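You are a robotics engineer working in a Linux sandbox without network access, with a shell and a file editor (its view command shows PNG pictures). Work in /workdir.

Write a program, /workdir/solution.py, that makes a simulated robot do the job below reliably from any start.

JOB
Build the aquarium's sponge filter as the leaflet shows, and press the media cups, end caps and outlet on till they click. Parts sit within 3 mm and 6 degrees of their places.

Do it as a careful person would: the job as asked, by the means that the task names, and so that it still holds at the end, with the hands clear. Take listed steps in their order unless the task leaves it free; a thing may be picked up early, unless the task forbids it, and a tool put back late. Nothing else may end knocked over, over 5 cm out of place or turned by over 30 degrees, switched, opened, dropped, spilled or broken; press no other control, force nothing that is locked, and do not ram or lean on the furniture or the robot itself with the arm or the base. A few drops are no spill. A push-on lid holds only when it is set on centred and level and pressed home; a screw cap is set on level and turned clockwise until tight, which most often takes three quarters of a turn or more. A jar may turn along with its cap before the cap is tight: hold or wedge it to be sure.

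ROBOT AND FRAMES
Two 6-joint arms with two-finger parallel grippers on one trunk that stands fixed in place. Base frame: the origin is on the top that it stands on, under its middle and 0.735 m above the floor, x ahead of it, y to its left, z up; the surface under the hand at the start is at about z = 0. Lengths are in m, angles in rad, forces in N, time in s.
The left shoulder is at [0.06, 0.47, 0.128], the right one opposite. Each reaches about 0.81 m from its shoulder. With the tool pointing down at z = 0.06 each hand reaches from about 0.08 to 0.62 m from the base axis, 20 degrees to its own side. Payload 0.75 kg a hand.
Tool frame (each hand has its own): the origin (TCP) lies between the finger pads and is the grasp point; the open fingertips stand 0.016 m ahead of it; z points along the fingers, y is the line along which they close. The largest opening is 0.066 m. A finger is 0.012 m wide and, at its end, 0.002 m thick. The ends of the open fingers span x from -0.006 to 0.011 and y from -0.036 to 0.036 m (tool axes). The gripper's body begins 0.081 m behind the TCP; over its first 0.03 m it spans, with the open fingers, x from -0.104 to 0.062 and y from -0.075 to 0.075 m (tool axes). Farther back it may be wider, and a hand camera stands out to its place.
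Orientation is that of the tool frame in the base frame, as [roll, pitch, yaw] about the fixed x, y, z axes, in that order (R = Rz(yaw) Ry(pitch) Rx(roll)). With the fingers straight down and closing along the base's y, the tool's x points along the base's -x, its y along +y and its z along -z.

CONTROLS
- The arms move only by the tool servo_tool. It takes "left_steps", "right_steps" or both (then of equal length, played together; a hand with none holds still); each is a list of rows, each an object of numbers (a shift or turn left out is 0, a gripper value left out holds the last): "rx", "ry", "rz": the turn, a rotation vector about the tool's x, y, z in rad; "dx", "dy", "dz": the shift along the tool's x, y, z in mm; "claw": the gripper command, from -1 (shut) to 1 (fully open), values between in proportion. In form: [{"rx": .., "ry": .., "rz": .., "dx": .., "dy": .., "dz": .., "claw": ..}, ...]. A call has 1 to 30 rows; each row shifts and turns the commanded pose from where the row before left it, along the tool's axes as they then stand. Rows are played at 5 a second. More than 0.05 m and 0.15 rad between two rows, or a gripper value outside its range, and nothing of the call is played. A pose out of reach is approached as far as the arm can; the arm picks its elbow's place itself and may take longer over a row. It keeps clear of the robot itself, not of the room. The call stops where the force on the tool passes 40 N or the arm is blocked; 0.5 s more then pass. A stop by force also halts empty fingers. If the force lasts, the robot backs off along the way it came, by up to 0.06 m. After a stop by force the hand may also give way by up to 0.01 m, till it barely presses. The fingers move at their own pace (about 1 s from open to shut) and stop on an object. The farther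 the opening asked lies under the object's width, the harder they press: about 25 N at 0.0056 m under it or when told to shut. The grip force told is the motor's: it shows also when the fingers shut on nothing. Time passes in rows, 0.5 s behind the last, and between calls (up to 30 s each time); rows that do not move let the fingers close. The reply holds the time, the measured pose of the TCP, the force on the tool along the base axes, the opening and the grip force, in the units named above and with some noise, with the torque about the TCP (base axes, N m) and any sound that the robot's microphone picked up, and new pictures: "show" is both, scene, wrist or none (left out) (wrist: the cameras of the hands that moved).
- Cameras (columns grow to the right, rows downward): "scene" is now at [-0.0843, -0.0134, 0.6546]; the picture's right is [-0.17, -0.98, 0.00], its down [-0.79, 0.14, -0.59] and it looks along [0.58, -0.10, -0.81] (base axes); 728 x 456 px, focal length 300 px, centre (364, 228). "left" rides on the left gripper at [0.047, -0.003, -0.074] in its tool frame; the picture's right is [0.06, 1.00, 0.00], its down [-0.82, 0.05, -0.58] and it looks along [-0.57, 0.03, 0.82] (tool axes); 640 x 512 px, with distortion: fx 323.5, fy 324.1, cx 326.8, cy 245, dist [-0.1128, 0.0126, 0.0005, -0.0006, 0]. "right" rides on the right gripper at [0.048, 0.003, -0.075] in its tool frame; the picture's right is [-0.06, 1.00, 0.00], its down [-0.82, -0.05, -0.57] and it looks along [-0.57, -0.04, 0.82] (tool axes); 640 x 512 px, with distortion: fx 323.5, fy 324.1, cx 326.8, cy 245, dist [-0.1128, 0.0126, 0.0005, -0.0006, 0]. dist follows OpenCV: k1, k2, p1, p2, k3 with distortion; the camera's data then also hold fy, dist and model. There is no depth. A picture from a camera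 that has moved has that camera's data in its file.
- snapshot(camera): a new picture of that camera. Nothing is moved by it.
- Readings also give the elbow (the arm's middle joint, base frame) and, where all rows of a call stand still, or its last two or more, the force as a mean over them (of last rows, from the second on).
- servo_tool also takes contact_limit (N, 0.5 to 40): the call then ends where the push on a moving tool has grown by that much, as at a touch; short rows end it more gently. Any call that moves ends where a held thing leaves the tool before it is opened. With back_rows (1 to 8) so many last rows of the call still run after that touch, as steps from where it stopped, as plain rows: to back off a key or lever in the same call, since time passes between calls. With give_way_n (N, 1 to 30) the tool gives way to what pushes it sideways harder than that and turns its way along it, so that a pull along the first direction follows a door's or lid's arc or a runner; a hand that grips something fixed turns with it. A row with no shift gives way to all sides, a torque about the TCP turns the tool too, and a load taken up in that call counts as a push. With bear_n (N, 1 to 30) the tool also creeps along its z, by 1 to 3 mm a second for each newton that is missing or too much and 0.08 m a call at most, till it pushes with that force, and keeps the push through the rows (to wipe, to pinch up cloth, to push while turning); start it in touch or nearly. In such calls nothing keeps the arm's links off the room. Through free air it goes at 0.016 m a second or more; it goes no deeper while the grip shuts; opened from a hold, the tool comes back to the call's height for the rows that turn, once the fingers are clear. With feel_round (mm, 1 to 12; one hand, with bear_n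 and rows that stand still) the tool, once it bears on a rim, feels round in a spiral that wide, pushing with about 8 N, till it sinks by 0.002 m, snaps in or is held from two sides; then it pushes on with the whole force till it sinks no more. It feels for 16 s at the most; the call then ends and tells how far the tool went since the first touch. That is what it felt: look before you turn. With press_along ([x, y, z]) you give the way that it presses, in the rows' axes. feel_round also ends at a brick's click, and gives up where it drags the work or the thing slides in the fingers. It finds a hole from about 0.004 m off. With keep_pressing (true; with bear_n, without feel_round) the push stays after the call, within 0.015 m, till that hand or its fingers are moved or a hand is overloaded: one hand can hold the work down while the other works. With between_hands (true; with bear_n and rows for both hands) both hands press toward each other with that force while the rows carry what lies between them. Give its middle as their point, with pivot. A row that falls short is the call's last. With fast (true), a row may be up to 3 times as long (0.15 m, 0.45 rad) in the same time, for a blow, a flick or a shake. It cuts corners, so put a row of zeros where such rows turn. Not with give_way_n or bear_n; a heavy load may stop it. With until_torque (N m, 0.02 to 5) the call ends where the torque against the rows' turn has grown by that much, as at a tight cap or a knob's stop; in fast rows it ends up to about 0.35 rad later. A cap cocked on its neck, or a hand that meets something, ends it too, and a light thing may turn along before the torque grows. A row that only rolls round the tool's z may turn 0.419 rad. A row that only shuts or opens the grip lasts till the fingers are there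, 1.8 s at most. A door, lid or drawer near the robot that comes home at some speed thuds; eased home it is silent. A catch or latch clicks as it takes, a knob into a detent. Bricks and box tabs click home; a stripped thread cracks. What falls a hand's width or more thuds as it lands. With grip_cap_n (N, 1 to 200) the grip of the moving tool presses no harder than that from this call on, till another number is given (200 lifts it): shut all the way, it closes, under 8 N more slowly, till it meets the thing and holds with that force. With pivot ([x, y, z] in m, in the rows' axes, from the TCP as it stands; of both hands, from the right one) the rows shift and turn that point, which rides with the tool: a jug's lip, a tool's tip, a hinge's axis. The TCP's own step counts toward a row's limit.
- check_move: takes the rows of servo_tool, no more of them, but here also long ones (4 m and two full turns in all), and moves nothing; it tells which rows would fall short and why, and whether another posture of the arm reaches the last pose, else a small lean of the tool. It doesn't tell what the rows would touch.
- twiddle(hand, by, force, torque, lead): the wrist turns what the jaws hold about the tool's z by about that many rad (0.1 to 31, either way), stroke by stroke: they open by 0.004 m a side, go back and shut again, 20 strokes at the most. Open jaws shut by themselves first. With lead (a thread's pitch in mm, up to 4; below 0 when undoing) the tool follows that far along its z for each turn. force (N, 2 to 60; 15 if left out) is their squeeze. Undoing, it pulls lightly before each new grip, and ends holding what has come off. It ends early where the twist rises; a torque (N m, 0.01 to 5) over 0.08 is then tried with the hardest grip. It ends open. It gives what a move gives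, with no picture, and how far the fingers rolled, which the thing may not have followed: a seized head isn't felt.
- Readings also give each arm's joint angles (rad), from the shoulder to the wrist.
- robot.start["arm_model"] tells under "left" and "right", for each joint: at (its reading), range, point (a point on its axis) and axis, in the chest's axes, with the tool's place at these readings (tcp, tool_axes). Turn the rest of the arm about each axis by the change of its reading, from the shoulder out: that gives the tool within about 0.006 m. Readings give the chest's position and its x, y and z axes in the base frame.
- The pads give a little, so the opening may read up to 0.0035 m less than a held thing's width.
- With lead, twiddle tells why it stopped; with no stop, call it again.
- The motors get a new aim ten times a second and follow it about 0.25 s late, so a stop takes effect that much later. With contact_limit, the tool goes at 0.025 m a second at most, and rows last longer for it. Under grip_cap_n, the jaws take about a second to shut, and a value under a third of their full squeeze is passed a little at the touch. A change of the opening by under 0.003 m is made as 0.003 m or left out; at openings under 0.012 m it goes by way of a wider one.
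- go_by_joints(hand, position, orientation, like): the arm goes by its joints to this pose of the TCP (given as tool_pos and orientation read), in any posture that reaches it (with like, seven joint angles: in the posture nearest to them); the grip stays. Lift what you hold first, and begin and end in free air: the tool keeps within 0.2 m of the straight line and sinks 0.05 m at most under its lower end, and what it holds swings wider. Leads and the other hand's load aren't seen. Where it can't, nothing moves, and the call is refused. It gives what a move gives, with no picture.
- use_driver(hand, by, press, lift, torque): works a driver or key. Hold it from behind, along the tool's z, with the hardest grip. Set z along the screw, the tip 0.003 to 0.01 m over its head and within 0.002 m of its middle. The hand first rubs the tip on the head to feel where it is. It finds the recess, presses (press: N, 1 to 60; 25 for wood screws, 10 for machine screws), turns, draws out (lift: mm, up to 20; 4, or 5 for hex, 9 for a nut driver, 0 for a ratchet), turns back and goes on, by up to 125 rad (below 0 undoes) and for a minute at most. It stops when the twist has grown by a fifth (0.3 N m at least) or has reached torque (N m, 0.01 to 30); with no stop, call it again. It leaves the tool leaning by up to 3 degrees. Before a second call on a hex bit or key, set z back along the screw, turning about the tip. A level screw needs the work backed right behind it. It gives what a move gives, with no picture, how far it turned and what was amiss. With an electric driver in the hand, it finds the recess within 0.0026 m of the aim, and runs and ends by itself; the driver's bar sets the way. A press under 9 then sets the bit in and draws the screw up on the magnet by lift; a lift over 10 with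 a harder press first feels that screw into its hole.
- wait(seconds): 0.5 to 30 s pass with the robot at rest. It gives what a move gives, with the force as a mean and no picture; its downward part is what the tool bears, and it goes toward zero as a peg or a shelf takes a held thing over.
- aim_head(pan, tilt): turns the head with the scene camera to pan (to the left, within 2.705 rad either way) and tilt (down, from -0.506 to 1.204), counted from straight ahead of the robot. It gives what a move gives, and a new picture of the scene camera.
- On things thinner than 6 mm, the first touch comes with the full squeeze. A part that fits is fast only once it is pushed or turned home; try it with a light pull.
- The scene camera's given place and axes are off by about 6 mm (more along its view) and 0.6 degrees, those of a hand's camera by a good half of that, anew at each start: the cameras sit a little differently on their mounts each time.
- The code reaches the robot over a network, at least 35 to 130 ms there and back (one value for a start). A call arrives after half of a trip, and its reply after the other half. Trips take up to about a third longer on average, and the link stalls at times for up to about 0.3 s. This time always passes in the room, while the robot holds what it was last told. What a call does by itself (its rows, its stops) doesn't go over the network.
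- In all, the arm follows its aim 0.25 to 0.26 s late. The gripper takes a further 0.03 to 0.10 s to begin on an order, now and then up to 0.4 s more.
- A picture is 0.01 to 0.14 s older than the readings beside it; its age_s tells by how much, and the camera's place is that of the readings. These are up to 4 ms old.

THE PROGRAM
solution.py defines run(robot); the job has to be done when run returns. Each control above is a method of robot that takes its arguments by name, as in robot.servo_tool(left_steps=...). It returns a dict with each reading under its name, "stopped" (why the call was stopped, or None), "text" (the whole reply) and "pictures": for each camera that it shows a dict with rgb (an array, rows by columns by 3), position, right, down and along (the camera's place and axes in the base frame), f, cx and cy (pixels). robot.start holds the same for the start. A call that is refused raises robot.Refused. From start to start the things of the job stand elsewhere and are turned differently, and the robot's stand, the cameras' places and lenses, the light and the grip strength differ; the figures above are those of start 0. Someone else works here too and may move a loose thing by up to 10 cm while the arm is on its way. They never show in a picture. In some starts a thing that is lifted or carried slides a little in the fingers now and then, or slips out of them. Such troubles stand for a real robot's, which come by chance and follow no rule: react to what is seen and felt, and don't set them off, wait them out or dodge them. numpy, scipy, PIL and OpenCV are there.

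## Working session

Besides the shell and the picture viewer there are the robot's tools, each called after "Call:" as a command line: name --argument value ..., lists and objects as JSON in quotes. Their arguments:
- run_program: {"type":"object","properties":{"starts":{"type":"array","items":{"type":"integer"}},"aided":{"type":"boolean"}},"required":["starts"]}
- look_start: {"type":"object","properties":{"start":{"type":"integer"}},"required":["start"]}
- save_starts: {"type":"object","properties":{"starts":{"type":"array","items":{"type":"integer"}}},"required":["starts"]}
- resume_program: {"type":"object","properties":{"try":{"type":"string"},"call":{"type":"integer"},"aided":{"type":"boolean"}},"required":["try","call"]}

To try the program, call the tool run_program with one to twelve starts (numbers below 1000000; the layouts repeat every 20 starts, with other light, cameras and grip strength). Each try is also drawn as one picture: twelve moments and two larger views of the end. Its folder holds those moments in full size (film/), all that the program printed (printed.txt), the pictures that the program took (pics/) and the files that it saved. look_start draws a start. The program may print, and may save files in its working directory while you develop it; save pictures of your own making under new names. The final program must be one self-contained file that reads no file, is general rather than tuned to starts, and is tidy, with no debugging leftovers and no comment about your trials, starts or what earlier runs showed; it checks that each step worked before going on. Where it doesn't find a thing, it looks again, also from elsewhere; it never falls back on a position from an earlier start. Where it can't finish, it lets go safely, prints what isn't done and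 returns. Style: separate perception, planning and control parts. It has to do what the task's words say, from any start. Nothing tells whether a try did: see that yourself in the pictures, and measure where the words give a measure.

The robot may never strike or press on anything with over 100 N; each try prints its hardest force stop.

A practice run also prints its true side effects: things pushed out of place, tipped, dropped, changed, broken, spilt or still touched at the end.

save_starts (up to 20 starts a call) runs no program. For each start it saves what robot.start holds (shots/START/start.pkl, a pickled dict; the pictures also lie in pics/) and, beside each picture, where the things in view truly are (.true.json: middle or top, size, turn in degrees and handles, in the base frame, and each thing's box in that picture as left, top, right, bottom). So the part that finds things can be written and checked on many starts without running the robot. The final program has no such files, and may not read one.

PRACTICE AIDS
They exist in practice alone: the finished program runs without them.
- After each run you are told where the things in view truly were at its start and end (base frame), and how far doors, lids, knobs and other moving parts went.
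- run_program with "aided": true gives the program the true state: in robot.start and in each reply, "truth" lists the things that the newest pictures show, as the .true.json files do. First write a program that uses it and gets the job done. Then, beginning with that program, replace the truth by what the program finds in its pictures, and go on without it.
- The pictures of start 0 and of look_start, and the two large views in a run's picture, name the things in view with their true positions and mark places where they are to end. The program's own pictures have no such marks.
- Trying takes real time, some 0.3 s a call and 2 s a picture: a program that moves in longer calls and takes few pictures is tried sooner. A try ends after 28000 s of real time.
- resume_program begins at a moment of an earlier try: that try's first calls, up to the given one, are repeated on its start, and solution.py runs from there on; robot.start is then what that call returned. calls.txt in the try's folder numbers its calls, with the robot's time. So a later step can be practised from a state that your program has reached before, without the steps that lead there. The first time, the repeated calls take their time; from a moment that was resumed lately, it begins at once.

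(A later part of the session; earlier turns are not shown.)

```bash
cd /workdir; ls; ls dev keep; wc -l dev/*.py; ls runs | tail -20
```

```text
__pycache__
dev
keep
pics
runs
shots
solution.py
start0
dev:
bak
build.sh
chaos.py
crop.py
ed.py
evset.py
find1.py
harness.py
lagx.py
leaf.py
leanx.py
leanx2.py
lg.sh
lint.py
mkset.py
mkw.py
mont.py
off.py
old
ov.py
p1_geom.py
p2_solid.py
p3_parts.py
p4_edges.py
p5_belief.py
p6_find.py
p7_world.py
p8_plan.py
p9_control.py
pa_job.py
plan1.py
plan2.py
plan3.py
rep.py
res.sh
smoke.py
sum.sh
t4.py

keep:
dev030
solution_030.py
    35 dev/chaos.py
    10 dev/crop.py
     6 dev/ed.py
    20 dev/evset.py
    15 dev/find1.py
   112 dev/harness.py
    18 dev/lagx.py
    11 dev/leaf.py
    29 dev/leanx.py
    25 dev/leanx2.py
    19 dev/lint.py
    25 dev/mkset.py
    11 dev/mkw.py
    18 dev/mont.py
     6 dev/off.py
    10 dev/ov.py
   114 dev/p1_geom.py
   102 dev/p2_solid.py
   137 dev/p3_parts.py
   248 dev/p4_edges.py
   241 dev/p5_belief.py
   165 dev/p6_find.py
   300 dev/p7_world.py
   348 dev/p8_plan.py
   121 dev/p9_control.py
   405 dev/pa_job.py
    18 dev/plan1.py
    14 dev/plan2.py
    12 dev/plan3.py
    24 dev/rep.py
    12 dev/smoke.py
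    15 dev/t4.py
  2646 total
030_start203
030_start204
030_start205
030_start206
030_start207
030_start208
030_start209
031_start116
032_start202
032_start203
032_start208
032_start210
032_start211
032_start213
032_start214
032_start215
032_start216
032_start217
032_start218
032_start219
```

```bash
cd /workdir/dev; cat pa_job.py
```

```text
# ======================================================================
# Control, part 2: the job, step by step.
# ======================================================================

class Job:
    """Fetches one part after another, puts it on, and sees that it sits."""

    MOST_MOVES = 60
    MOST_FAILURES = 7
    MOST_PRESSES = 5
    STRIDE = 30 * MM
    TRIES = np.array([0 * X, 0 * X, -X, X, -Y, Y]) * 1.4 * MM
    PUSHES = (4, 9, 14, 18, 22, 26)

    def __init__(self, robot):
        self.robot, self.world = robot, World(robot.start)
        self.arms = {limb: Arm(robot, self.world, limb) for limb in self.world.limbs.values()}
        self.strategy = Strategy(self.world)
        self.move, self.presses, self.finished = None, Counter(), False
        self.lost_at, self.fallen_kinds, self.searches = [], set(), 0

    def other(self, limb):
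        return next(each for each in self.arms if each is not limb)

    def limb_near(self, point):
        return self.world.limbs["left" if point[1] > 0 else "right"]

    # ---- moving

    def way_to(self, limb, tool):
        held = [body for body in self.world.bodies if body.parent is limb.tool]
        load = [(body.kind, body.local) for body in held]
        return route(limb, limb.linkage.solve(tool), self.world.things([limb] + held), load)

    def travel(self, limb, tool, width=None):
        corners = self.way_to(limb, tool)
        if corners is None:
            raise Stuck("there is no free way for the %s arm" % limb.side)
        self.arms[limb].follow(corners, self.STRIDE, width=width)

    def park(self, limb):
        side = np.sign(limb.chain.shoulder[1])
        tool = pose([0.24, side * 0.36, 0.24]) @ about(Z, -side * 40 * DEG) @ about(Y, 170 * DEG)
        if np.abs(tool - limb.tool.pose).max() > 0.05:
            self.travel(limb, tool, WIDEST)

    def go_watch(self, limb, target, slant, across=np.zeros(3), keep_off=()):
        """Brings a hand's camera to where it sees a point.  Tells whether there is such a place."""
        things = self.world.things([limb])
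        for tool in islice(viewpoints(limb, target, slant, things + list(keep_off), things, across), 6):
            if (corners := self.way_to(limb, tool)) is not None:
                self.arms[limb].follow(corners, self.STRIDE)
                return True
        return False

    # ---- looking

    def picture(self, camera):
        return Picture(camera, self.robot.snapshot(camera=camera)["pictures"][camera])

    def survey(self):
        """Calibrates the hands' cameras, and finds everything on the board."""
        world = self.world
        pictures = {camera: Picture(camera, data) for camera, data in self.robot.start["pictures"].items()}
        for side in world.limbs:
            world.calibrate(pictures[side])
        world.review(pictures["scene"])
        for side in world.limbs:
            world.observe(pictures[side], world.bodies)
        self.overlook()
        for y in (0.12, 0.3, -0.12, -0.3):
            unsure = [body for body in world.loose(*PARTS) if not upright(body.pose) or body.kind.keyed]
            self.look_at(np.array([0.4, y, 0.07]), unsure)

    def overlook(self):
        """Clears the view and looks over the whole table."""
        for limb in self.arms:
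            self.park(limb)
        for body in self.world.loose(*PARTS):
            body.loosen(body.slack(0.4))
        self.world.review(self.picture("scene"), margin=0.2 * bool(self.lost_at))

    def look_at(self, point, afresh=(), limb=None, across=np.zeros(3)):
        """Has a close look at a point and at what stands round it."""
        limb = limb or self.limb_near(point)
        self.park(self.other(limb))
        if self.go_watch(limb, point, 28 * DEG, across):
            return self.world.review(self.picture(limb.side), afresh, 0.2 * bool(self.lost_at))
        return set()

    def search(self):
        """Looks closely where parts were lost, then over the board and beyond it, till nothing is missing."""
        self.searches += 1
        jitter = np.random.default_rng(self.searches).uniform(-0.04, 0.04, 2)
        grid = [(x, side * y) for side in (1, -1) for x, y in ((0.42, 0.06), (0.27, 0.08), (0.27, 0.3), (0.44, 0.3))]
        for spot in self.lost_at[-1:] + list(grid + jitter):
            if self.world.missing():
                self.look_at(np.r_[spot, 0.06])

    def sight(self, limbs, body):
        """Measures a held part, and the work beneath it, with some hands' cameras."""
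        seen, work = set(), self.world.work()
        for limb in limbs:
            matches = self.world.observe(self.picture(limb.side), work + [body])
            seen |= {each for each, match in matches.items() if match.good}
        if body not in seen:
            raise Stuck("the %s is not seen in the hand" % body.kind.name)
        return seen.intersection(work)

    # ---- handling

    def take(self, move):
        """Grips a part where it is."""
        body, carry = move.body, move.carry
        limb, arm, planned = carry.limb, self.arms[carry.limb], body.pose
        grasp = inverse(planned) @ carry.take
        self.travel(limb, backed_off(carry.take, STAND_OFF), opening_for(carry.width))
        for distance, within in ((0.4 * STAND_OFF, 2 * MM), (0, 1.5 * MM)):
            afresh = [body] if distance and not upright(planned) else []
            seen = self.world.review(self.picture(limb.side), afresh)
            tool = rolled_like(body.kind, body.pose, planned) @ grasp
            shift = twist_between(carry.take, tool)
            if body not in seen or np.linalg.norm(shift[:3]) > 8 * MM or np.linalg.norm(shift[3:]) > 12 * DEG:
                raise Stuck("the %s is not where it was" % body.kind.name)
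            arm.settle(backed_off(tool, distance), PAD, within)
        if not arm.grip(carry.width, body.kind.soft):
            arm.open(opening_for(carry.width))
            raise Stuck("the %s was missed" % body.kind.name)
        body.attach(limb.tool)

    def lift(self, move):
        limb, body = move.carry.limb, move.body
        self.arms[limb].glide(shifted(limb.tool.pose, 30 * MM * Z))
        self.world.heard_click = False
        body.loosen(body.slack(1.5))
        self.sight([limb], body)

    def bring(self, move, base, seat, depth):
        """Carries the held part over a place."""
        fitting = Fitting(move.carry.limb, move.body, base, seat)
        fitting.planned = move.carry.put
        fitting.plan(move.carry.width, self.world.things([move.body], limbs=False), depth + HOVER)
        self.travel(fitting.limb, fitting.tool(depth + HOVER))
        move.body.loosen(move.body.slack(1.2))
        return fitting

    def let_go(self, move, parent):
        limb = move.carry.limb
        arm = self.arms[limb]
        arm.relax()
        move.body.attach(parent)
        arm.open(opening_for(move.carry.width))
        move.body.loosen(spread(1.5, 2))
        arm.glide(backed_off(limb.tool.pose, STAND_OFF))

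    def set_down(self, move):
        """Sets the held part down on a free spot of the board."""
        board = self.world.of_kind(BOARD)[0]
        fitting = self.bring(move, board, inverse(board.pose) @ move.spot, 0)
        arm = self.arms[fitting.limb]
        self.world.observe(self.picture(fitting.limb.side), self.world.bodies)
        arm.settle(fitting.tool(9 * MM), fitting.tip(), 2.5 * MM)
        arm.glide(fitting.tool(-1.5 * MM), 2.5 * MM, free=False)
        self.let_go(move, self.world.belief)
        move.body.rest(move.spot, 2)
        self.move = None

    def put_on(self, move):
        """Brings the held part to its place and sets it in.  Returns the cameras that see it there."""
        step, body, limb = move.step, move.body, move.carry.limb
        arm, helper = self.arms[limb], self.other(limb)
        fitting = self.bring(move, self.world.foot, step.seat, step.depth)
        sweep = limb.pieces(fitting.tool(0)) + limb.pieces(backed_off(fitting.tool(0), STAND_OFF))
        mouth, across = transform(self.world.foot.pose @ step.seat, step.depth * Z), np.cross(limb.tool.pose[:3, 1], Z)
        watchers = [limb] + [helper] * self.go_watch(helper, mouth, 60 * DEG, across, sweep)
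        for aside in self.TRIES:
            fitting.seat = shifted(step.seat, aside)
            self.line_up(fitting, step, watchers)
            if self.enter(fitting, step):
                body.step = step
                return fitting, watchers
            arm.glide(fitting.tool(step.depth + 12 * MM))
            self.loosen_work()
            body.loosen(body.slack(1))
        self.recover()
        self.doubt_ends(body)
        raise Stuck("the %s does not go on" % body.kind.name)

    def line_up(self, fitting, step, watchers):
        """Brings the part square over the mouth of its place, till looking again changes little."""
        for height in (11 * MM, 6 * MM, 6 * MM, 6 * MM):
            before = fitting.tool(step.depth)
            if not self.sight(watchers, fitting.body):
                raise Stuck("the foot is not where it was")
            change = twist_between(before, fitting.tool(step.depth))
            self.arms[fitting.limb].settle(fitting.tool(step.depth + height), fitting.tip(), 1.3 * MM)
            if height < 10 * MM and np.linalg.norm(change[:3]) < 3 * MM and np.linalg.norm(change[3:]) < 3 * DEG:
                return
            fitting.body.loosen(fitting.body.slack(0.4))

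    def enter(self, fitting, step):
        """Lowers the part past the mouth of its place.  Tells whether it went in, or will once it is eased."""
        arm = self.arms[fitting.limb]
        arm.glide(fitting.tool(step.depth - 7 * MM), 2.5 * MM, free=False)
        if fitting.height() > step.depth - 3.5 * MM:
            arm.lean(fitting.tool(fitting.height()), fitting.tip(), 4)
        return step.kind.soft or fitting.height() < step.depth - 3.5 * MM

    def slide_on(self, fitting, width):
        """Takes a soft part down its shaft.  If its bore is still squashed, the jaws ease so that it slides down."""
        arm = self.arms[fitting.limb]
        if fitting.limb.width > width - 4 * MM:
            arm.glide(fitting.tool(3 * MM), 5 * MM, free=False)
        else:
            arm.open(width - 2.5 * MM, idle_rows=6)

    def press(self, fitting, step):
        """Presses harder and harder till the part clicks, if it is one that does, or slides in the jaws."""
        arm = self.arms[fitting.limb]
        for force in self.PUSHES if step.clicks and not fitting.body.clicked else self.PUSHES[:2]:
            if not self.world.heard_click and fitting.height() > -3.5 * MM:
                arm.lean(fitting.tool(max(fitting.height(), 0)), fitting.tip(), force)

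    def loosen_work(self, dragged=0.0):
        """Allows for the work having been pushed a little, and the foot dragged by about so much."""
        for body in self.world.work():
            body.loosen(body.slack(1.0 + dragged / MM if body.kind is FOOT else 0.3))

    def leave_on(self, move, watchers):
        """Lets go of a part that is on its place."""
        move.body.clicked |= move.step.clicks and self.world.heard_click
        self.world.heard_click = False
        self.let_go(move, self.world.foot)
        self.move = None
        self.check(move.body, move.step, watchers)

    def check(self, body, step, watchers):
        """Looks whether a part that has just been let go is home."""
        world = self.world
        self.loosen_work(world.misfit(body, step)[0])
        height, tilt = (0.4, 0.4) if body.clicked else (3, 1.5)
        body.place(world.foot, step.seat, spread(np.array([0.4, 0.4, height]), np.array([tilt, tilt, 4])))
        seen = [body in world.review(self.picture(limb.side)) for limb in watchers]
        if body not in world.bodies:
            self.note_loss(body)
            raise Stuck("the %s has not stayed on" % body.kind.name)
        self.presses[step] += 1
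        down = body.clicked or any(seen) and world.sits(body, 2.5 * MM)
        body.home = down and body.clicked == step.clicks and world.misfit(body, step)[3] < 3 * DEG
        if down and not body.home and self.presses[step] >= self.MOST_PRESSES:
            self.leave_be(body)
        elif not down and not world.engaged(body, step):
            body.rest(body.pose, 1, leaning=True)
        elif not body.clicked and self.presses[step] % 2 == 0:
            self.doubt_ends(body)

    def note_loss(self, body):
        self.lost_at.append(body.pose[:2, 3])
        self.fallen_kinds.add(body.kind)

    def doubt_ends(self, body):
        """The ends of a cup or cap look alike.  One that does not fit after a fall is taken to be upside down."""
        if body.kind in self.fallen_kinds & {CUP, CAP}:
            print("the %s seems to be upside down" % body.kind.name)
            body.rest(body.pose @ body.kind.end_over_end, 0.5, leaning=body.step is not None)
            body.ends_told = True

    def leave_be(self, body):
        print("the %s is on its place, but it is not sure that it is home" % body.kind.name)
        body.home, self.presses[body.step] = True, self.MOST_PRESSES

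    def audit(self):
        """Opens again the step of a part that has been lifted or knocked askew."""
        for body in self.world.bodies:
            if (body.home and not self.world.fast(body) and self.presses[body.step] < self.MOST_PRESSES
                    and not self.world.sits(body, 4.5 * MM)):
                print("the %s has been pushed out of its seat" % body.kind.name)
                body.home = False

    # ---- the course of the work

    def choose(self):
        """The next move, on a part that has just been seen from close by."""
        world, examined = self.world, []
        if world.missing() and (self.searches < len(self.lost_at) + 1 or self.lacking()):
            self.search()
        for _ in range(6):
            if self.lacking():
                self.search()
            if self.lacking():
                raise Stuck("not found: " + ", ".join(kind.name for kind in world.missing()))
            move = self.strategy.next_move()
            if move.body in examined:
                break
            examined.append(move.body)
            middle, across = transform(move.body.pose, move.body.kind.centre), np.cross(move.body.pose[:3, 2], Z)
            self.look_at(middle, [move.body], move.carry.limb, across)
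        if move.carry.limb is None and move.body.step:
            self.leave_be(move.body)
        if move.carry.limb is None or move.body not in world.bodies:
            raise Stuck("there is no way to take the %s" % move.step.kind.name)
        return move

    def lacking(self):
        """Whether something is missing that is needed for the next step."""
        missing = self.world.missing()
        return any(missing[kind] for kind in (BOARD, FOOT, self.world.open_steps()[0].kind))

    def advance(self):
        """Makes the next move."""
        move = self.choose()
        limb = move.carry.limb
        self.park(self.other(limb))
        self.move = move
        self.take(move)
        if move.spot is not None:
            self.strategy.relays[move.body] += 1
            self.lift(move)
            self.set_down(move)
            return
        if move.body.step:
            fitting, watchers = Fitting(limb, move.body, self.world.foot, move.step.seat), [limb]
        else:
            self.lift(move)
            fitting, watchers = self.put_on(move)
        if move.step.kind.soft:
            self.slide_on(fitting, move.carry.width)
        else:
            self.press(fitting, move.step)
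        self.leave_on(move, watchers)

    def recover(self):
        """After a mishap: frees the hand and takes it out of the way.  A part on its place stays there."""
        move, body, limb = self.move, self.move.body, self.move.carry.limb
        arm, taken = self.arms[limb], body.parent is limb.tool
        self.strategy.shunned.append(limb.tool.pose if taken else move.carry.take)
        if taken and body.step:
            self.leave_on(move, [limb])
        elif taken and arm.holds():
            clear = self.world.foot.pose @ move.step.seat @ pose((move.step.depth + HOVER) * Z)
            arm.glide(shifted(limb.tool.pose, np.clip(clear[2, 3] - body.pose[2, 3], 10 * MM, 0.1) * Z))
            self.park(self.other(limb))
            self.set_down(self.strategy.aside(move))
        else:
            if taken:
                self.world.bodies.remove(body)
                self.note_loss(body)
                self.loosen_work()
            arm.open(opening_for(move.carry.width))
            arm.glide(backed_off(limb.tool.pose, STAND_OFF))
            self.move = None

    def inspect(self):
        """Looks at the finished filter from both sides; a part that has come off opens its step again."""
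        middle = transform(self.world.foot.pose, 0.12 * Z)
        for limb in self.arms:
            if self.go_watch(limb, middle, 60 * DEG, Y):
                self.world.review(self.picture(limb.side))
            self.park(limb)
        self.audit()
        self.finished = not self.world.open_steps()

    def attempt(self, action):
        """Tells whether an action ran to its end."""
        try:
            action()
            return True
        except (Stuck, self.robot.Refused, np.linalg.LinAlgError) as trouble:
            print(trouble)
            return False

    def proceed(self):
        """One round of the work: the next move or, after the last, a look at the result."""
        if self.move:
            self.recover()
        self.overlook()
        self.audit()
        if self.world.open_steps():
            self.advance()
        else:
            self.inspect()

    def stand_clear(self):
        if self.move:
            self.recover()
        for limb in self.arms:
            self.park(limb)

    def run(self):
        self.attempt(self.survey)
        failures = 0
        for _ in range(self.MOST_MOVES):
            failures = 0 if self.attempt(self.proceed) else failures + 1
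            if self.finished or failures == self.MOST_FAILURES:
                break
        if not any(self.attempt(self.stand_clear) for _ in range(3)) and self.move:
            self.attempt(lambda: self.arms[self.move.carry.limb].open(WIDEST))
        for step in self.world.open_steps():
            print("not done: the %s is not home on its place" % step.kind.name)


def run(robot):
    Job(robot).run()
```

```bash
cd /workdir/dev; cat p9_control.py; cat p3_parts.py | sed -n 1,137p; cat harness.py | head -120; cat res.sh lg.sh build.sh
```

```text
# ======================================================================
# Control, part 1: moving a soft arm exactly.
# ======================================================================

def claw_for(width):
    return float(np.clip(2 * width / WIDEST - 1, -1, 1))


class Arm:
    """Drives one arm.  Its joints trail their aims by friction and load; both are made up for."""

    FRICTION = np.array([0.11, 0.72, 0.42, 0.1, 0.22, 0.12]) * DEG
    DROOP = np.array([0, -1.55, -0.55, 0, -0.1, 0]) * DEG
    STIFFNESS = np.array([60, 265, 227, 45, 45, 20])
    SOFT_GRIP, FIRM_GRIP = 4, 200
    MOST_ROWS = 30

    def __init__(self, robot, world, limb):
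        self.robot, self.world, self.limb, self.chain = robot, world, limb, limb.chain
        self.aim, self.least_width = self._aims(limb.linkage.read, 0), 0.0

    def _aims(self, postures, leads):
        return postures + leads + self.DROOP * self.chain.weight(postures)

    def _lead(self):
        """By how much the joints' aims are ahead of them."""
        return self.aim - self._aims(self.limb.linkage.read, 0)

    def _send(self, rows, **options):
        """Plays rows and takes in the readings.  Returns why they were stopped, if they were."""
        reply = self.robot.servo_tool(**{self.limb.side + "_steps": rows}, **options)
        self.world.read(reply)
        if reply["stopped"]:
            read = self.limb.linkage.read
            self.aim = read if "now the measured" in reply["stopped"] else self._aims(read, 0)
            if "left the tool" in reply["stopped"]:
                self.least_width = 0.0
        return reply["stopped"]

    def holds(self):
        """Whether the jaws are still held apart by what they gripped."""
        return self.limb.width > self.least_width > 0

    def _play(self, postures, leads, free, width=None):
        """Aims at each of the postures (as read) in turn, each with its lead on the joints."""
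        aims, rows = np.vstack([self.aim, self._aims(postures, leads)]), []
        tools = self.chain.tool(aims)
        for before, after in zip(tools, tools[1:]):
            step = twist_between(np.eye(4), inverse(before) @ after)
            count = int(max(np.linalg.norm(step[:3]) / 0.045, np.linalg.norm(step[3:]) / 0.14)) + 1
            values = step / count / np.r_[[MM] * 3, [1] * 3]
            rows += [dict(zip(("dx", "dy", "dz", "rx", "ry", "rz"), map(float, values))) for _ in range(count)]
        if width is not None:
            rows[0]["claw"] = claw_for(width)
        for first in range(0, len(rows), self.MOST_ROWS):
            if stopped := self._send(rows[first:first + self.MOST_ROWS]):
                raise Stuck("the %s arm %s" % (self.limb.side, stopped))
        self.aim = aims[-1]
        if free:
            lead = self._lead()
            self.aim = self.aim - 0.6 * (lead - np.clip(lead, -self.FRICTION, self.FRICTION))
        if self.least_width and not self.holds():
            raise Stuck("the %s hand has lost its part" % self.limb.side)

    def _postures(self, tools):
        return self.limb.linkage.solve(tools @ inverse(self.limb.tool.local))

    def _against_friction(self, trend):
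        return self.FRICTION * np.tanh(trend / (0.12 * DEG))

    def follow(self, corners, step, free=True, width=None):
        """Goes through true postures at a step of the hand per row."""
        path = self.limb.linkage.as_read(resample(self.chain, corners, step, ease=True)[0])
        index = np.r_[:len(path), len(path) - 1]
        trend = path[np.minimum(index + 2, len(path) - 1)] - path[np.maximum(index - 2, 0)]
        self._play(path[index], self._against_friction(trend), free, width)

    def glide(self, tool, step=10 * MM, **options):
        """Goes to a true pose of the tool along a straight line."""
        start = self.limb.tool.pose
        twist = twist_between(start, tool)
        shares = np.linspace(0, 1, int(np.linalg.norm(twist[:3]) / (10 * MM)) + 2)
        self.follow(self._postures(np.array([nudged(start, share * twist) for share in shares])), step, **options)

    def settle(self, tool, point, within, tries=4, **options):
        """Corrects the tool's pose till a point that rides on it is close enough, sideways above all."""
        for _ in range(tries):
            miss = transform(tool, point) - transform(self.limb.tool.pose, point)
            if np.hypot(*miss[:2]) < within and abs(miss[2]) < 2.5 * within:
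                return
            self.glide(tool, 5 * MM, **options)

    def lean(self, tool, point, force):
        """Keeps the tool at a true pose, and bears straight down on a point that rides on it."""
        angles = self._postures(tool)
        slopes = lever(tool[:3, :3] @ point) @ self.chain.jacobian(angles)
        down = np.r_[-Z, 0, 0, 0]
        lead = force * slopes.T @ down / self.STIFFNESS
        if force > 0:
            lead += self._against_friction(np.linalg.solve(slopes, 3 * MM * down))
        posture = self.limb.linkage.as_read(angles)
        former = self.aim - self._aims(posture, 0)
        self._play(np.array([posture] * 5), np.array([(former + lead) / 2] + [lead] * 4), free=False)

    def relax(self):
        """Stops pressing on whatever the hand or its load touches."""
        self.lean(self.limb.tool.pose, PAD, 0)

    def open(self, width, idle_rows=0):
        self.least_width = 0.0
        self._send([{"claw": claw_for(width)}] + [{}] * idle_rows)

    def grip(self, width, soft):
        """Shuts the jaws on something this wide, a soft thing only lightly.  Tells whether it is there."""
        self._send([{"claw": -1.0}], grip_cap_n=self.SOFT_GRIP if soft else self.FIRM_GRIP)
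        if soft:
            self._send([{}] * 6)
        self.least_width = width - (20 if soft else 5) * MM
        return self.holds() and self.limb.width < width + 3 * MM


class Shape:
    """Solids in a common frame, and points on them for checks of clearance."""

    def __init__(self, solids, spacing=8):
        self.solids = solids
        self.points = np.vstack([solid.skin(spacing * MM) for solid in solids])
        self.centre = (self.points.min(0) + self.points.max(0)) / 2
        self.reach = np.linalg.norm(self.points - self.centre, axis=1).max()


Grip = namedtuple("Grip", "frames width cost")
ALL_ROUND = about(Z, np.arange(0, 360, 15) * DEG)


def grip_at(height, width, cost=0.0, turns=ALL_ROUND, aside=0.0):
    """A place to take a part (mm).  The jaws close along the y axis of any of the turns."""
    return Grip(pose(np.array([aside, 0, height]) * MM) @ turns, width * MM, cost)


class Kind(Shape):
    """A sort of thing.  Its frame is in the middle of its underside, z along its axis.

    `lying` lists how else it can be set down than upright, and `fallen` how else it may be found,
    both as (tilt, roll about its axis) in degrees.
    A keyed thing is one that does not look the same from all round; a soft one squashes in a grip.
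    """

    def __init__(self, name, count, paint, solids, grips=(), lying=(), fallen=(), keyed=False, soft=False, spacing=8):
        super().__init__(solids, spacing)
        self.name, self.count, self.paint = name, count, PAINTS.index(paint)
        self.grips, self.keyed, self.soft, self.steady = grips, keyed, soft, 1 + len(lying)
        turns = [about(Y, tilt * DEG) @ about(Z, roll * DEG) for tilt, roll in ((0, 0), *lying, *fallen)]
        self.rests = [self._set_down(frame) for frame in turns]
        self.samples = self._sample_surface(int(100 + 1200 * self.reach))
        self.end_over_end = pose(self.centre) @ about(Y, np.pi) @ pose(-self.centre)

    def _sample_surface(self, count):
        """Points spread evenly over the outer surface, with their normals and paints."""
        corners = np.vstack([solid.triangles for solid in self.solids])
        areas = np.linalg.norm(np.cross(corners[:, 1] - corners[:, 0], corners[:, 2] - corners[:, 0]), axis=1)
        random = np.random.default_rng(0)
        chosen = np.searchsorted(np.cumsum(areas), (np.arange(count) + 0.5) / count * areas.sum())
        points = np.einsum("nk,nkj->nj", random.dirichlet(np.ones(3), count), corners[chosen])
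        normals = np.vstack([solid.normals[solid.faces] for solid in self.solids])[chosen]
        paints = np.concatenate([solid.paint[solid.faces] for solid in self.solids])[chosen]
        outer = np.min([solid.gap(points + 0.5 * MM * normals) for solid in self.solids], 0) > 0
        return points[outer], normals[outer], paints[outer]

    def _set_down(self, frame):
        """The turned part standing on z = 0, with its middle over the origin."""
        middle, lowest = transform(frame, self.centre), transform(frame, self.points)[:, 2].min()
        return shifted(frame, -np.r_[middle[:2], lowest])


BOARD_TOP = 9 * MM
FOOT_TOP = 24.2 * MM
STUD_PITCH = 64.2
SPOUT = pose((0, 0, 22.6 * MM), turn(-Y * np.pi / 2))

FOOT = Kind("foot", 1, "slate", [box((-34.9, -100, 0), (34.9, 100, 24.2), "slate", rounding=5)] + [
    solid.moved(pose((0, y * MM, 0))) for y in (-STUD_PITCH, 0, STUD_PITCH)
    for solid in (lathe([(7.9, 24.2), (7.9, 33.1), (6.6, 34.4)], "green"), disc(4.9, 34.4, "slate"))
], keyed=True)
CUP = Kind("media cup", 2, "slate", [
    lathe([(25, 0), (25, 10)], "slate"), lathe([(24.4, 10), (24.4, 18)], "unsure"),
    lathe([(24.4, 18), (24.4, 34)], "media"), lathe([(25, 34), (25, 46)], "slate"), disc(8.3, 46, "unsure"),
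], [grip_at(36, 50), grip_at(26, 50, 1)], [(90, 0)])
TUBE = Kind("lift tube", 1, "clear green", [
    lathe([(13.3, 0), (13.3, 16.4), (9.7, 20)], "black"),
    lathe([(8.7, 20), (8.7, 159), (7.7, 160)], "clear green"),
], [grip_at(80, 17.4), grip_at(60, 17.4, 0.5), grip_at(100, 17.4, 1), grip_at(125, 17.4, 3)], [(91.8, 0)])
STRAINER = Kind("strainer", 2, "green", [
    lathe([(6.6, 0), (7.6, 1), (7.6, 11.5)], "green"), lathe([(13.9, 11.5), (13.9, 15.2)], "green"),
    lathe([(7.9, 15.2), (7.9, 85.2), (6.8, 86.3)], "green"),
], [grip_at(45, 15.8), grip_at(60, 15.8, 0.5), grip_at(74, 15.8, 1.5)], [(94.8, 0)], [(68, 0)])
SPONGE = Kind("sponge", 2, "blue", [
    lathe([(25.7, 0), (25.7, 60.2)], "blue"), disc(8.3, 60.2, "deep blue"), disc(8.3, 0, "deep blue"),
], [grip_at(42, 51.4), grip_at(30, 51.4, 0.5)], [(90, 0)], soft=True)
CAP = Kind("end cap", 2, "black", [lathe([(13.85, 0), (13.85, 16.3), (12.2, 18)], "black")],
           [grip_at(11, 27.7)], [(90, 0)])
OUTLET = Kind("outlet", 1, "green", [
    lathe([(13.5, 0), (13.5, 31.1), (9.6, 35)], "green"), disc(9.1, 0, "deep green"),
    lathe([(8.25, 0), (8.25, 26.1)], "green").moved(SPOUT), disc(6.7, 26.1, "black").moved(SPOUT),
], [grip_at(22.6, 27, 0, about(Z, [0, np.pi])), grip_at(22.6, 39.6, 0, about(Z, [-np.pi / 2, np.pi / 2]), -6.3),
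    grip_at(17.5, 35, 1, about(X, [-np.pi / 2, np.pi / 2]))],
    [(90, 101), (90, -101)], [(180, 0)], keyed=True)
BLOCK = Kind("block", 2, "wood", [box((-20.1, -20.1, 0), (20.1, 20.1, 13.6), "wood"), disc(9, 13.6, "bore")],
             keyed=True)
BOARD = Kind("board", 1, "board", [box((-162, -439.5, -9), (162, 439.5, 0), "board")], keyed=True, spacing=40)
PARTS = (CUP, TUBE, STRAINER, SPONGE, CAP, OUTLET)
KINDS = (BOARD, BLOCK, FOOT, *PARTS)

TABLE = Shape([box((-150, -700, -20), (800, 700, 0), "wood")], 400)
LEAFLET_ROOM = Shape([Solid(np.array([(x, y, z) for y in (-440, 440) for x, z in (
    (184, -9), (334, 256), (420, 256), (420, -9))]) * MM, "room")], 200)


@dataclass(eq=False)
class Step:
    kind: Kind
    seat: np.ndarray
    depth: float
    clicks: bool


def steps_for(kind, studs, height, depth, clicks):
    """Where parts belong in the foot's frame, and how far they slide on to get there (mm)."""
    return [Step(kind, pose(np.array([0, stud * STUD_PITCH, height]) * MM), depth * MM, clicks)
            for stud in studs]


STEPS = (steps_for(CUP, (1, -1), 24.2, 10.2, True) + steps_for(TUBE, (0,), 24.2, 10.2, False)
         + steps_for(STRAINER, (1, -1), 58.7, 11.5, False) + steps_for(SPONGE, (1, -1), 73.9, 71.1, False)
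         + steps_for(CAP, (1, -1), 134.5, 10.5, True) + steps_for(OUTLET, (0,), 172.2, 12, True))


def finger(side):
    """One finger in the tool's frame with the jaws shut: blade, root and knuckle."""
    tip = [(x, y, 16.6) for x in (-2.4, 7.6) for y in (0, 1.6)]
    waist = [(-21.6, 5.3, -36.6), (-21.6, 20, -36.6), (18.2, 5.3, -36.6), (18.2, 25.1, -36.6)]
    root = [(x, y, -74) for x in (-35, 19.7) for y in (9.1, 29)]
    knuckle = [(16.1 + 10.9 * np.cos(a), y, 10.9 * np.sin(a) - 50)
               for a in np.arange(16) * np.pi / 8 for y in (6.5, 30.5)]
    return Shape([Solid(np.array(corners) * (MM, side * MM, MM), "finger")
                  for corners in (tip + waist, waist + root, knuckle)], 7)


FINGERS = {side: finger(side) for side in (-1, 1)}
WIDEST = 66 * MM
PAD = np.array([2.6, 0, 11]) * MM
PALM = Shape([box(low, high, "unsure") for low, high in (
    ((-28, -76, -112), (28, 76, -77)), ((30, -16, -102), (64, 16, -72)),
    ((-106, -38, -155), (-25, 38, -84)), ((-32, -35, -225), (32, 35, -112)))], 12)
FOREARM = Shape([box((-38, -45, -30), (38, 45, 320), "unsure")], 25)
UPPER_ARM = Shape([box((-85, -60, -40), (45, 60, 330), "unsure")], 40)


# ---------------- development harness (not part of the final program) ----------------
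import builtins, pickle, time, json, os, sys, traceback
np.set_printoptions(precision=2, suppress=True, linewidth=200)
LOG = []; STATE = dict(n=0, t=0, truth=None)
def say(*a):
    with open('say.txt', 'a') as f: builtins.print('[%d]' % STATE['n'], *a, file=f)
def mmdeg(t): return np.r_[t[:3] / MM, t[3:] / DEG]
class Proxy:
    def __init__(s, robot, start=None): s._r = robot; s.start = start or robot.start; s.Refused = robot.Refused
    def __getattr__(s, name):
        f = getattr(s._r, name)
        def call(*a, **k):
            o = f(*a, **k); STATE['n'] += 1; STATE['last'] = o; STATE['t'] = o.get('time_s', STATE['t'])
            if 'truth' in o and o['truth']: STATE['truth'] = o['truth']
            LOG.append((name, k, {**o, 'pictures': {c: {x: v for x, v in p.items() if x != 'rgb'} for c, p in (o.get('pictures') or {}).items()}}))
            extra = [l for l in o['text'].split('\n') if not l.startswith(('time_s', 'left', 'right', 'chest', 'head', 'stops so', 'stopped'))] if name != 'snapshot' else []
            if o.get('stopped') or extra: say('   <<', name, o.get('stopped'), extra)
            return o
        return call
def overlay(world, picture, name):
    cam = world.camera_of(picture); sc = 1.5
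    im = cv2.resize((255 * (picture.rgb / 255) ** 0.7).astype(np.uint8)[..., ::-1], None, fx=sc, fy=sc, interpolation=cv2.INTER_CUBIC)
    for b in world.bodies:
        if world.plainness(picture, cam, b) > 0:
            for p in Outline(picture, b.kind.solids, b.seen_from(cam)[0], world.scenery(cam, [b]), spacing=5).pixels:
                cv2.circle(im, tuple(np.round(((p + .5) * sc - .5) * 16).astype(int)), 12, (0, 0, 255), -1, cv2.LINE_AA, 4)
    if picture.camera != 'scene': im = cv2.rotate(im, cv2.ROTATE_180)
    cv2.putText(im, name, (5, 22), 0, 0.7, (0, 255, 255), 2)
    cv2.imwrite('ov_%s.jpg' % name, im, [cv2.IMWRITE_JPEG_QUALITY, 85])
_observe = World.observe
def observe(self, picture, bodies):
    m = _observe(self, picture, bodies)
    if len(bodies) > 1: say('  see', picture.camera, ' '.join('%s%s:%.2f/%d/%.1f' % ('' if x.good else '!', b.kind.name.split()[-1][:4], x.quality, x.count, x.surprise) for b, x in m.items() if x.count and (len(bodies) < 13 and b.parent is not self.belief or not x.good or x.surprise > 4)))
    if not os.environ.get('NOOV'): overlay(self, picture, '%03d%s' % (STATE['n'], picture.camera[0]))
    return m
World.observe = observe
TRUE_KINDS = {'strainer': STRAINER, 'filter sponge': SPONGE, 'lift tube': TUBE, 'media cup': CUP, 'end cap': CAP, 'outlet': OUTLET, 'weighted filter foot': FOOT, 'work board': BOARD}
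def true_line(kinds=None):
    return '; '.join('%s %s t%s' % (t['name'].split()[-1], np.round(np.array(t['centre']) * 1000).astype(int).tolist(), t['tilt']) for t in STATE['truth'] or [] if kinds is None or TRUE_KINDS.get(t['name']) in kinds)
class _P(pickle.Pickler):
    def persistent_id(s, o):
        if isinstance(o, Proxy): return 'robot'
        if isinstance(o, Step): return 'STEPS[%d]' % STEPS.index(o)
        if isinstance(o, (Shape, type)) and not getattr(o, 'own', False):
            for k, v in globals().items():
                if v is o: return k
def checkpoint(obj, name):
    obj.__dict__.pop('survey', None)
    with open('ck_%s_%d.pkl' % (name, STATE['n']), 'wb') as f: _P(f).dump((obj, STATE['n']))
def restore(path, robot):
    class U(pickle.Unpickler):
        def persistent_load(s, k): return robot if k == 'robot' else eval(k)
    obj, STATE['n'] = U(open(path, 'rb')).load()
    for b in getattr(obj, 'world', obj).bodies: b.__dict__.setdefault('leaning', False); b.__dict__.setdefault('clicked', False); b.__dict__.setdefault('ends_told', False)
    getattr(obj, 'world', obj).__dict__.setdefault('heard_click', False)
    obj.__dict__.setdefault('fallen_kinds', {CUP, CAP} if getattr(obj, 'lost_at', None) else set())
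    return obj

def nm(b): return b.kind.name.split()[-1][:4]
def wrap(cls, name, before=None, after=None):
    f = getattr(cls, name)
    def g(self, *a, **k):
        if before: before(self, *a, **k)
        r = f(self, *a, **k)
        if after: after(self, r, *a, **k)
        return r
    setattr(cls, name, g)
def rel(body, base, seat):
    T = inverse(base.pose @ seat) @ body.pose
    return np.r_[T[:3, 3] / MM, T[:2, 2] / DEG, np.arctan2(T[1, 0], T[0, 0]) / DEG if body.kind.keyed else 0].round(1)
def armlog(tag):
    def f(arm, r, *a, **k):
        o = STATE['last']; h = arm.limb.side; ft = STATE.get('fit')
        if ft and ft.limb is arm.limb and ft.body.parent is arm.limb.tool and ft.height() < 0.1:
            say('    ', tag, a[2] if tag == 'lean' else '', rel(ft.body, ft.base, ft.seat), 'F', o[h + '_ft_force'], 'w', o[h + '_width'], o[h + '_grip_force'])
    return f
def install():
    wrap(World, '_take_in', after=lambda w, b, p, c, s, *a: say('   found' if STATE['n'] < 13 else '   new', nm(b), (transform(b.pose, b.kind.centre) / MM).round(), 't%d' % (tilt_of(b.pose) / DEG), '%.2f/%.2f' % (s.share, s.quality), 'ON SEAT' if b.step else 'leaning' if b.leaning else '', true_line([b.kind])))
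    wrap(Arm, 'glide', after=armlog('glide')); wrap(Arm, 'lean', after=armlog('lean'))
    wrap(Arm, 'grip', after=lambda a, r, w, s: say('   grip', round(w / MM), '->', a.limb.width, STATE['last'][a.limb.side + '_grip_force']))
    def refuted(f, r, kind, frame):
        shown, _, paint, _ = f._cover(kind, frame); m = f.misfits[paint, shown][paint > 1]
        say('   refute', f.picture.camera, kind.name, r, len(m), 'misfit %.2f share %.2f' % (m.mean() if len(m) else 0, f.gain(kind, frame)[1]), (transform(frame, kind.centre) / MM).round(), true_line([kind]))
    wrap(Finder, 'refutes', after=refuted)
    wrap(Job, 'take', before=lambda j, m: (STATE.update(p0=m.body.pose, fit=None), say('TAKE', nm(m.body), m.carry.limb.side, 'cost %.1f slants %d %d w %d' % (m.carry.cost, 180 - tilt_of(m.carry.take) / DEG, 180 - tilt_of(m.carry.put) / DEG, m.carry.width / MM), 'relay' if m.spot is not None else 'in place' if m.body.step else '', (transform(m.body.pose, m.body.kind.centre) / MM).round(), 't%d' % (tilt_of(m.body.pose) / DEG), true_line([m.body.kind]))))
    wrap(Job, 'lift', after=lambda j, r, m: say('  in hand', mmdeg(twist_between(inverse(m.carry.take) @ STATE['p0'], m.body.local)).round(1)))
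    wrap(Job, 'recover', before=lambda j: say('RECOVER', true_line([j.move.body.kind])))
    wrap(Job, 'slide_on', before=lambda j, f, w: say('   slide', round(f.limb.width / MM, 1)), after=lambda j, r, f, w: say('   slid', round(f.limb.width / MM, 1), STATE['last'][f.limb.side + '_grip_force'], true_line([SPONGE])))
    wrap(Job, 'search', before=lambda j: say('SEARCH', {k.name: v for k, v in j.world.missing().items()}))
    wrap(Job, 'check', after=lambda j, r, b, st, w: say('CHECK', nm(b), 'click', b.clicked, 'home', b.home, rel(b, j.world.foot, st.seat), true_line([b.kind, FOOT])))
    wrap(Fitting, '__init__', after=lambda f, r, *a: STATE.update(fit=f))
    def sighted(j, r, limbs, body):
        ft = STATE.get('fit')
        if ft and ft.body is body and (ft.height() < .1): say('   sight', len(limbs), rel(body, ft.base, ft.seat), 'sd', mmdeg(np.sqrt(np.diag(body.doubt_from(ft.base)))).round(1), true_line([body.kind, FOOT]))
    wrap(Job, 'sight', after=sighted)
    def overlooked(j):
        if j.move is None and STATE['n'] > 5: checkpoint(j, 'adv'); say('ROUND open', len(j.world.open_steps()), 't', STATE.get('t'), 'cpu %.0f' % time.process_time(), 'worst h,t', np.max([(0, 0)] + [np.array(j.world.misfit(b, b.step)[1:3]) / (MM, DEG) for b in j.world.bodies if b.home and not b.clicked], 0).round(1))
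    wrap(Job, 'overlook', before=overlooked)
    globals()['print'] = lambda *a: (say('TROUBLE', *a), builtins.print(str(a[0])[:70]))
def run(robot):
    install(); proxy = Proxy(robot); STATE['last'] = robot.start
    try:
        if RESUME: j = restore(RESUME, proxy); j.survey = lambda: None; j.MOST_MOVES = MOVES
        else: j = Job(proxy); j.MOST_MOVES = MOVES
        try: j.run()
        finally: j.__dict__.pop('survey', None)
    except Exception: say(traceback.format_exc()); print(traceback.format_exc()[-70:])
    finally: pickle.dump(LOG, open('log.pkl', 'wb'))
RESUME = None
MOVES = 30
#!/bin/bash
# res.sh run call [moves] [extra file]: build for resuming
cd /workdir/dev; f=$(ls /workdir/runs/$1*/ck_adv_$2.pkl) || exit 1; echo "RESUME = '$f'; MOVES = ${3:-30}" > /tmp/resume.py; ./build.sh harness.py /tmp/resume.py $4
#!/bin/bash
# lg.sh run [from to]: the log, shortened
f=$(ls -d /workdir/runs/$1* | tail -1)/say.txt
awk -v a=${2:-0} -v b=${3:-99999} '/^\[[0-9]+\]/{n=substr($1,2)+0} n>=a&&n<=b' $f | grep -v '\] *found' | grep -v 'see [a-z]* $' | cut -c1-${W:-190}
#!/bin/bash
# build.sh [extra files]: concatenates the pieces into solution.py
cd /workdir/dev; cat p[0-9a-z]_*.py "$@" > ../solution.py; python3 -m py_compile ../solution.py && wc -l ../solution.py
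```

```bash
cd /workdir/dev; cat /tmp/t.py; cat ov.py crop.py; grep -n "class Fitting" -A75 p8_plan.py
```

```text
import glob, re
for d in sorted(glob.glob('/workdir/runs/032_*')):
    L = open(d + '/say.txt').read().split('\n')
    for i, l in enumerate(L):
        if 'TAKE spon' in l:
            j = next(k for k in range(i, len(L)) if 'CHECK' in L[k] or 'TROUBLE' in L[k])
            S = L[i:j + 1]; g = [x for x in S if 'grip' in x]; si = [x for x in S if 'sight' in x]; mv = [x for x in S if 'glide' in x or 'lean' in x]; sl = [x for x in S if 'slid' in x]
            if not sl: print(d[-3:], l[:60], L[j][:60]); continue
            k = S.index(sl[0]); last = [x for x in S[:k] if 'glide' in x or 'lean' in x]
            f = lambda x: re.search(r'\[([-\d. e]+)\]', x[x.index(']') + 1:]).group(1).split()[:5]
            print(d[-3:], l.split()[0], *l.split()[3:9:1][::5], l.split()[8], 'g', g[0].split()[4], '| last', last[-1].split()[1], *f(last[-1]), '| w', sl[0].split()[2], '->', *sl[1].split()[2:4], '|', re.findall(r'sponge \[[^]]*\] t\d+', sl[1]), 'FAIL' if 'TROUBLE' in L[j] else '')
#!/usr/bin/env python3
# ov.py run cols scale names...   montage of overlay pictures
import sys,cv2,glob,numpy as np
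run=sorted(glob.glob('/workdir/runs/'+sys.argv[1]+'*'))[-1]; cols=int(sys.argv[2]); sc=float(sys.argv[3]); ims=[]
for n in sys.argv[4:]:
    for f in sorted(glob.glob(f'{run}/ov_{n.zfill(3) if n.isdigit() else n}*.jpg')): ims.append(cv2.resize(cv2.imread(f),None,fx=sc,fy=sc,interpolation=cv2.INTER_AREA))
H=max(i.shape[0] for i in ims);W=max(i.shape[1] for i in ims)
ims=[cv2.copyMakeBorder(i,0,H-i.shape[0],0,W-i.shape[1],0) for i in ims]
while len(ims)%cols: ims.append(np.zeros_like(ims[0]))
cv2.imwrite('/tmp/a.png',np.vstack([np.hstack(ims[i:i+cols]) for i in range(0,len(ims),cols)]))
#!/usr/bin/env python3
# crop.py run cols size name:cx,cy,half ...   crops of overlays (coordinates in overlay px)
import sys,cv2,glob,numpy as np
run=sorted(glob.glob('/workdir/runs/'+sys.argv[1]+'*'))[-1]; cols=int(sys.argv[2]); S=int(sys.argv[3]); ims=[]
for a in sys.argv[4:]:
    n,c=a.split(':'); x,y,h=map(int,c.split(','))
    im=cv2.imread(sorted(glob.glob(f'{run}/ov_{n.zfill(3)}*.jpg'))[0]); im=cv2.copyMakeBorder(im,h,h,h,h,0)
    im=cv2.resize(im[y:y+2*h,x:x+2*h],(S,S),interpolation=cv2.INTER_CUBIC); cv2.putText(im,n,(5,22),0,0.7,(0,255,255),2); ims.append(im)
while len(ims)%cols: ims.append(np.zeros_like(ims[0]))
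cv2.imwrite('/tmp/a.png',np.vstack([np.hstack(ims[i:i+cols]) for i in range(0,len(ims),cols)]))
213:class Fitting:
214-    """A held part and its place, which rides on another body."""
215-
216-    def __init__(self, limb, body, base, seat):
217-        self.limb, self.body, self.base, self.seat = limb, body, base, seat
218-        self.planned = limb.tool.pose
219-
220-    def plan(self, width, obstacles, rise):
221-        """Chooses the tool's pose for the way in which the part now sits in the hand."""
222-        site = Site(self.body.kind, self.base.pose @ self.seat, obstacles, rise)
223-        cost, tool = site.judge(self.limb, hold_on(self.body, width))
224-        if cost < np.inf:
225-            self.planned = tool
226-        return cost
227-
228-    def tool(self, height):
229-        """The tool's pose that holds the part square to its place and so far above it."""
230-        seat = rolled_like(self.body.kind, self.base.pose @ self.seat, self.planned @ self.body.local)
231-        return shifted(seat, height * Z) @ inverse(self.body.local)
232-
233-    def height(self):
234-        return self.body.pose[2, 3] - (self.base.pose @ self.seat)[2, 3]
235-
236-    def tip(self):
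237-        """The middle of the part's underside, in the tool's frame."""
238-        return self.body.local[:3, 3]
239-
240-
241-Move = namedtuple("Move", "step body carry spot")
242-
243-
244-class Strategy:
245-    """Chooses the next move.  A part that could not go straight to its place is first set down anew."""
246-
247-    AWKWARD = 4.5
248-    MOST_RELAYS = 3
249-
250-    def __init__(self, world):
251-        self.world, self.limbs = world, list(world.limbs.values())
252-        self.shunned, self.relays = [], Counter()
253-
254-    def candidates(self, step):
255-        """The parts that could go to a place; one that sits on it or lies on the work has to go first."""
256-        world = self.world
257-        if world.part_on(step):
258-            return [world.part_on(step)]
259-        loose = world.loose(step.kind)
260-        return [body for body in loose if world.over(world.foot, transform(body.pose, body.kind.points)).any()] or loose
261-
262-    def forecast(self):
263-        """For each open step the best move, and the site to which it leads."""
264-        world, used, fitted = self.world, [], []
265-        for step in world.open_steps():
266-            best, put, seat = Move(step, None, NO_CARRY, None), None, world.foot.pose @ step.seat
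267-            for body in [body for body in self.candidates(step) if body not in used] or world.loose(step.kind):
268-                if body not in used:
269-                    obstacles = world.things(used + [body], limbs=False) + fitted
270-                    take = Site(step.kind, body.pose, obstacles, HOVER, self.shunned)
271-                    site = Site(step.kind, seat, obstacles, step.depth + HOVER, self.shunned)
272-                    carry = plan_carry(self.limbs, take, site, best.carry.cost)
273-                    if best.body is None or carry.cost < best.carry.cost:
274-                        best, put = Move(step, body, carry, None), site
275-            yield best, put
276-            used.append(best.body)
277-            fitted.append((step.kind, seat))
278-
279-    def next_move(self):
280-        """The move for the first open step, unless a part had better be set down anew while there is room."""
281-        ahead = []
282-        for move, put in self.forecast():
283-            if move.carry.cost > self.AWKWARD and (relay := self.relay(move, put, move.carry.cost - 1)):
284-                return relay
285-            ahead.append((move, put))
286-        first = ahead[0][0]
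287-        if first.body and first.carry.limb is None:
288-            return self.make_room(first.body, ahead[1:]) or first
```

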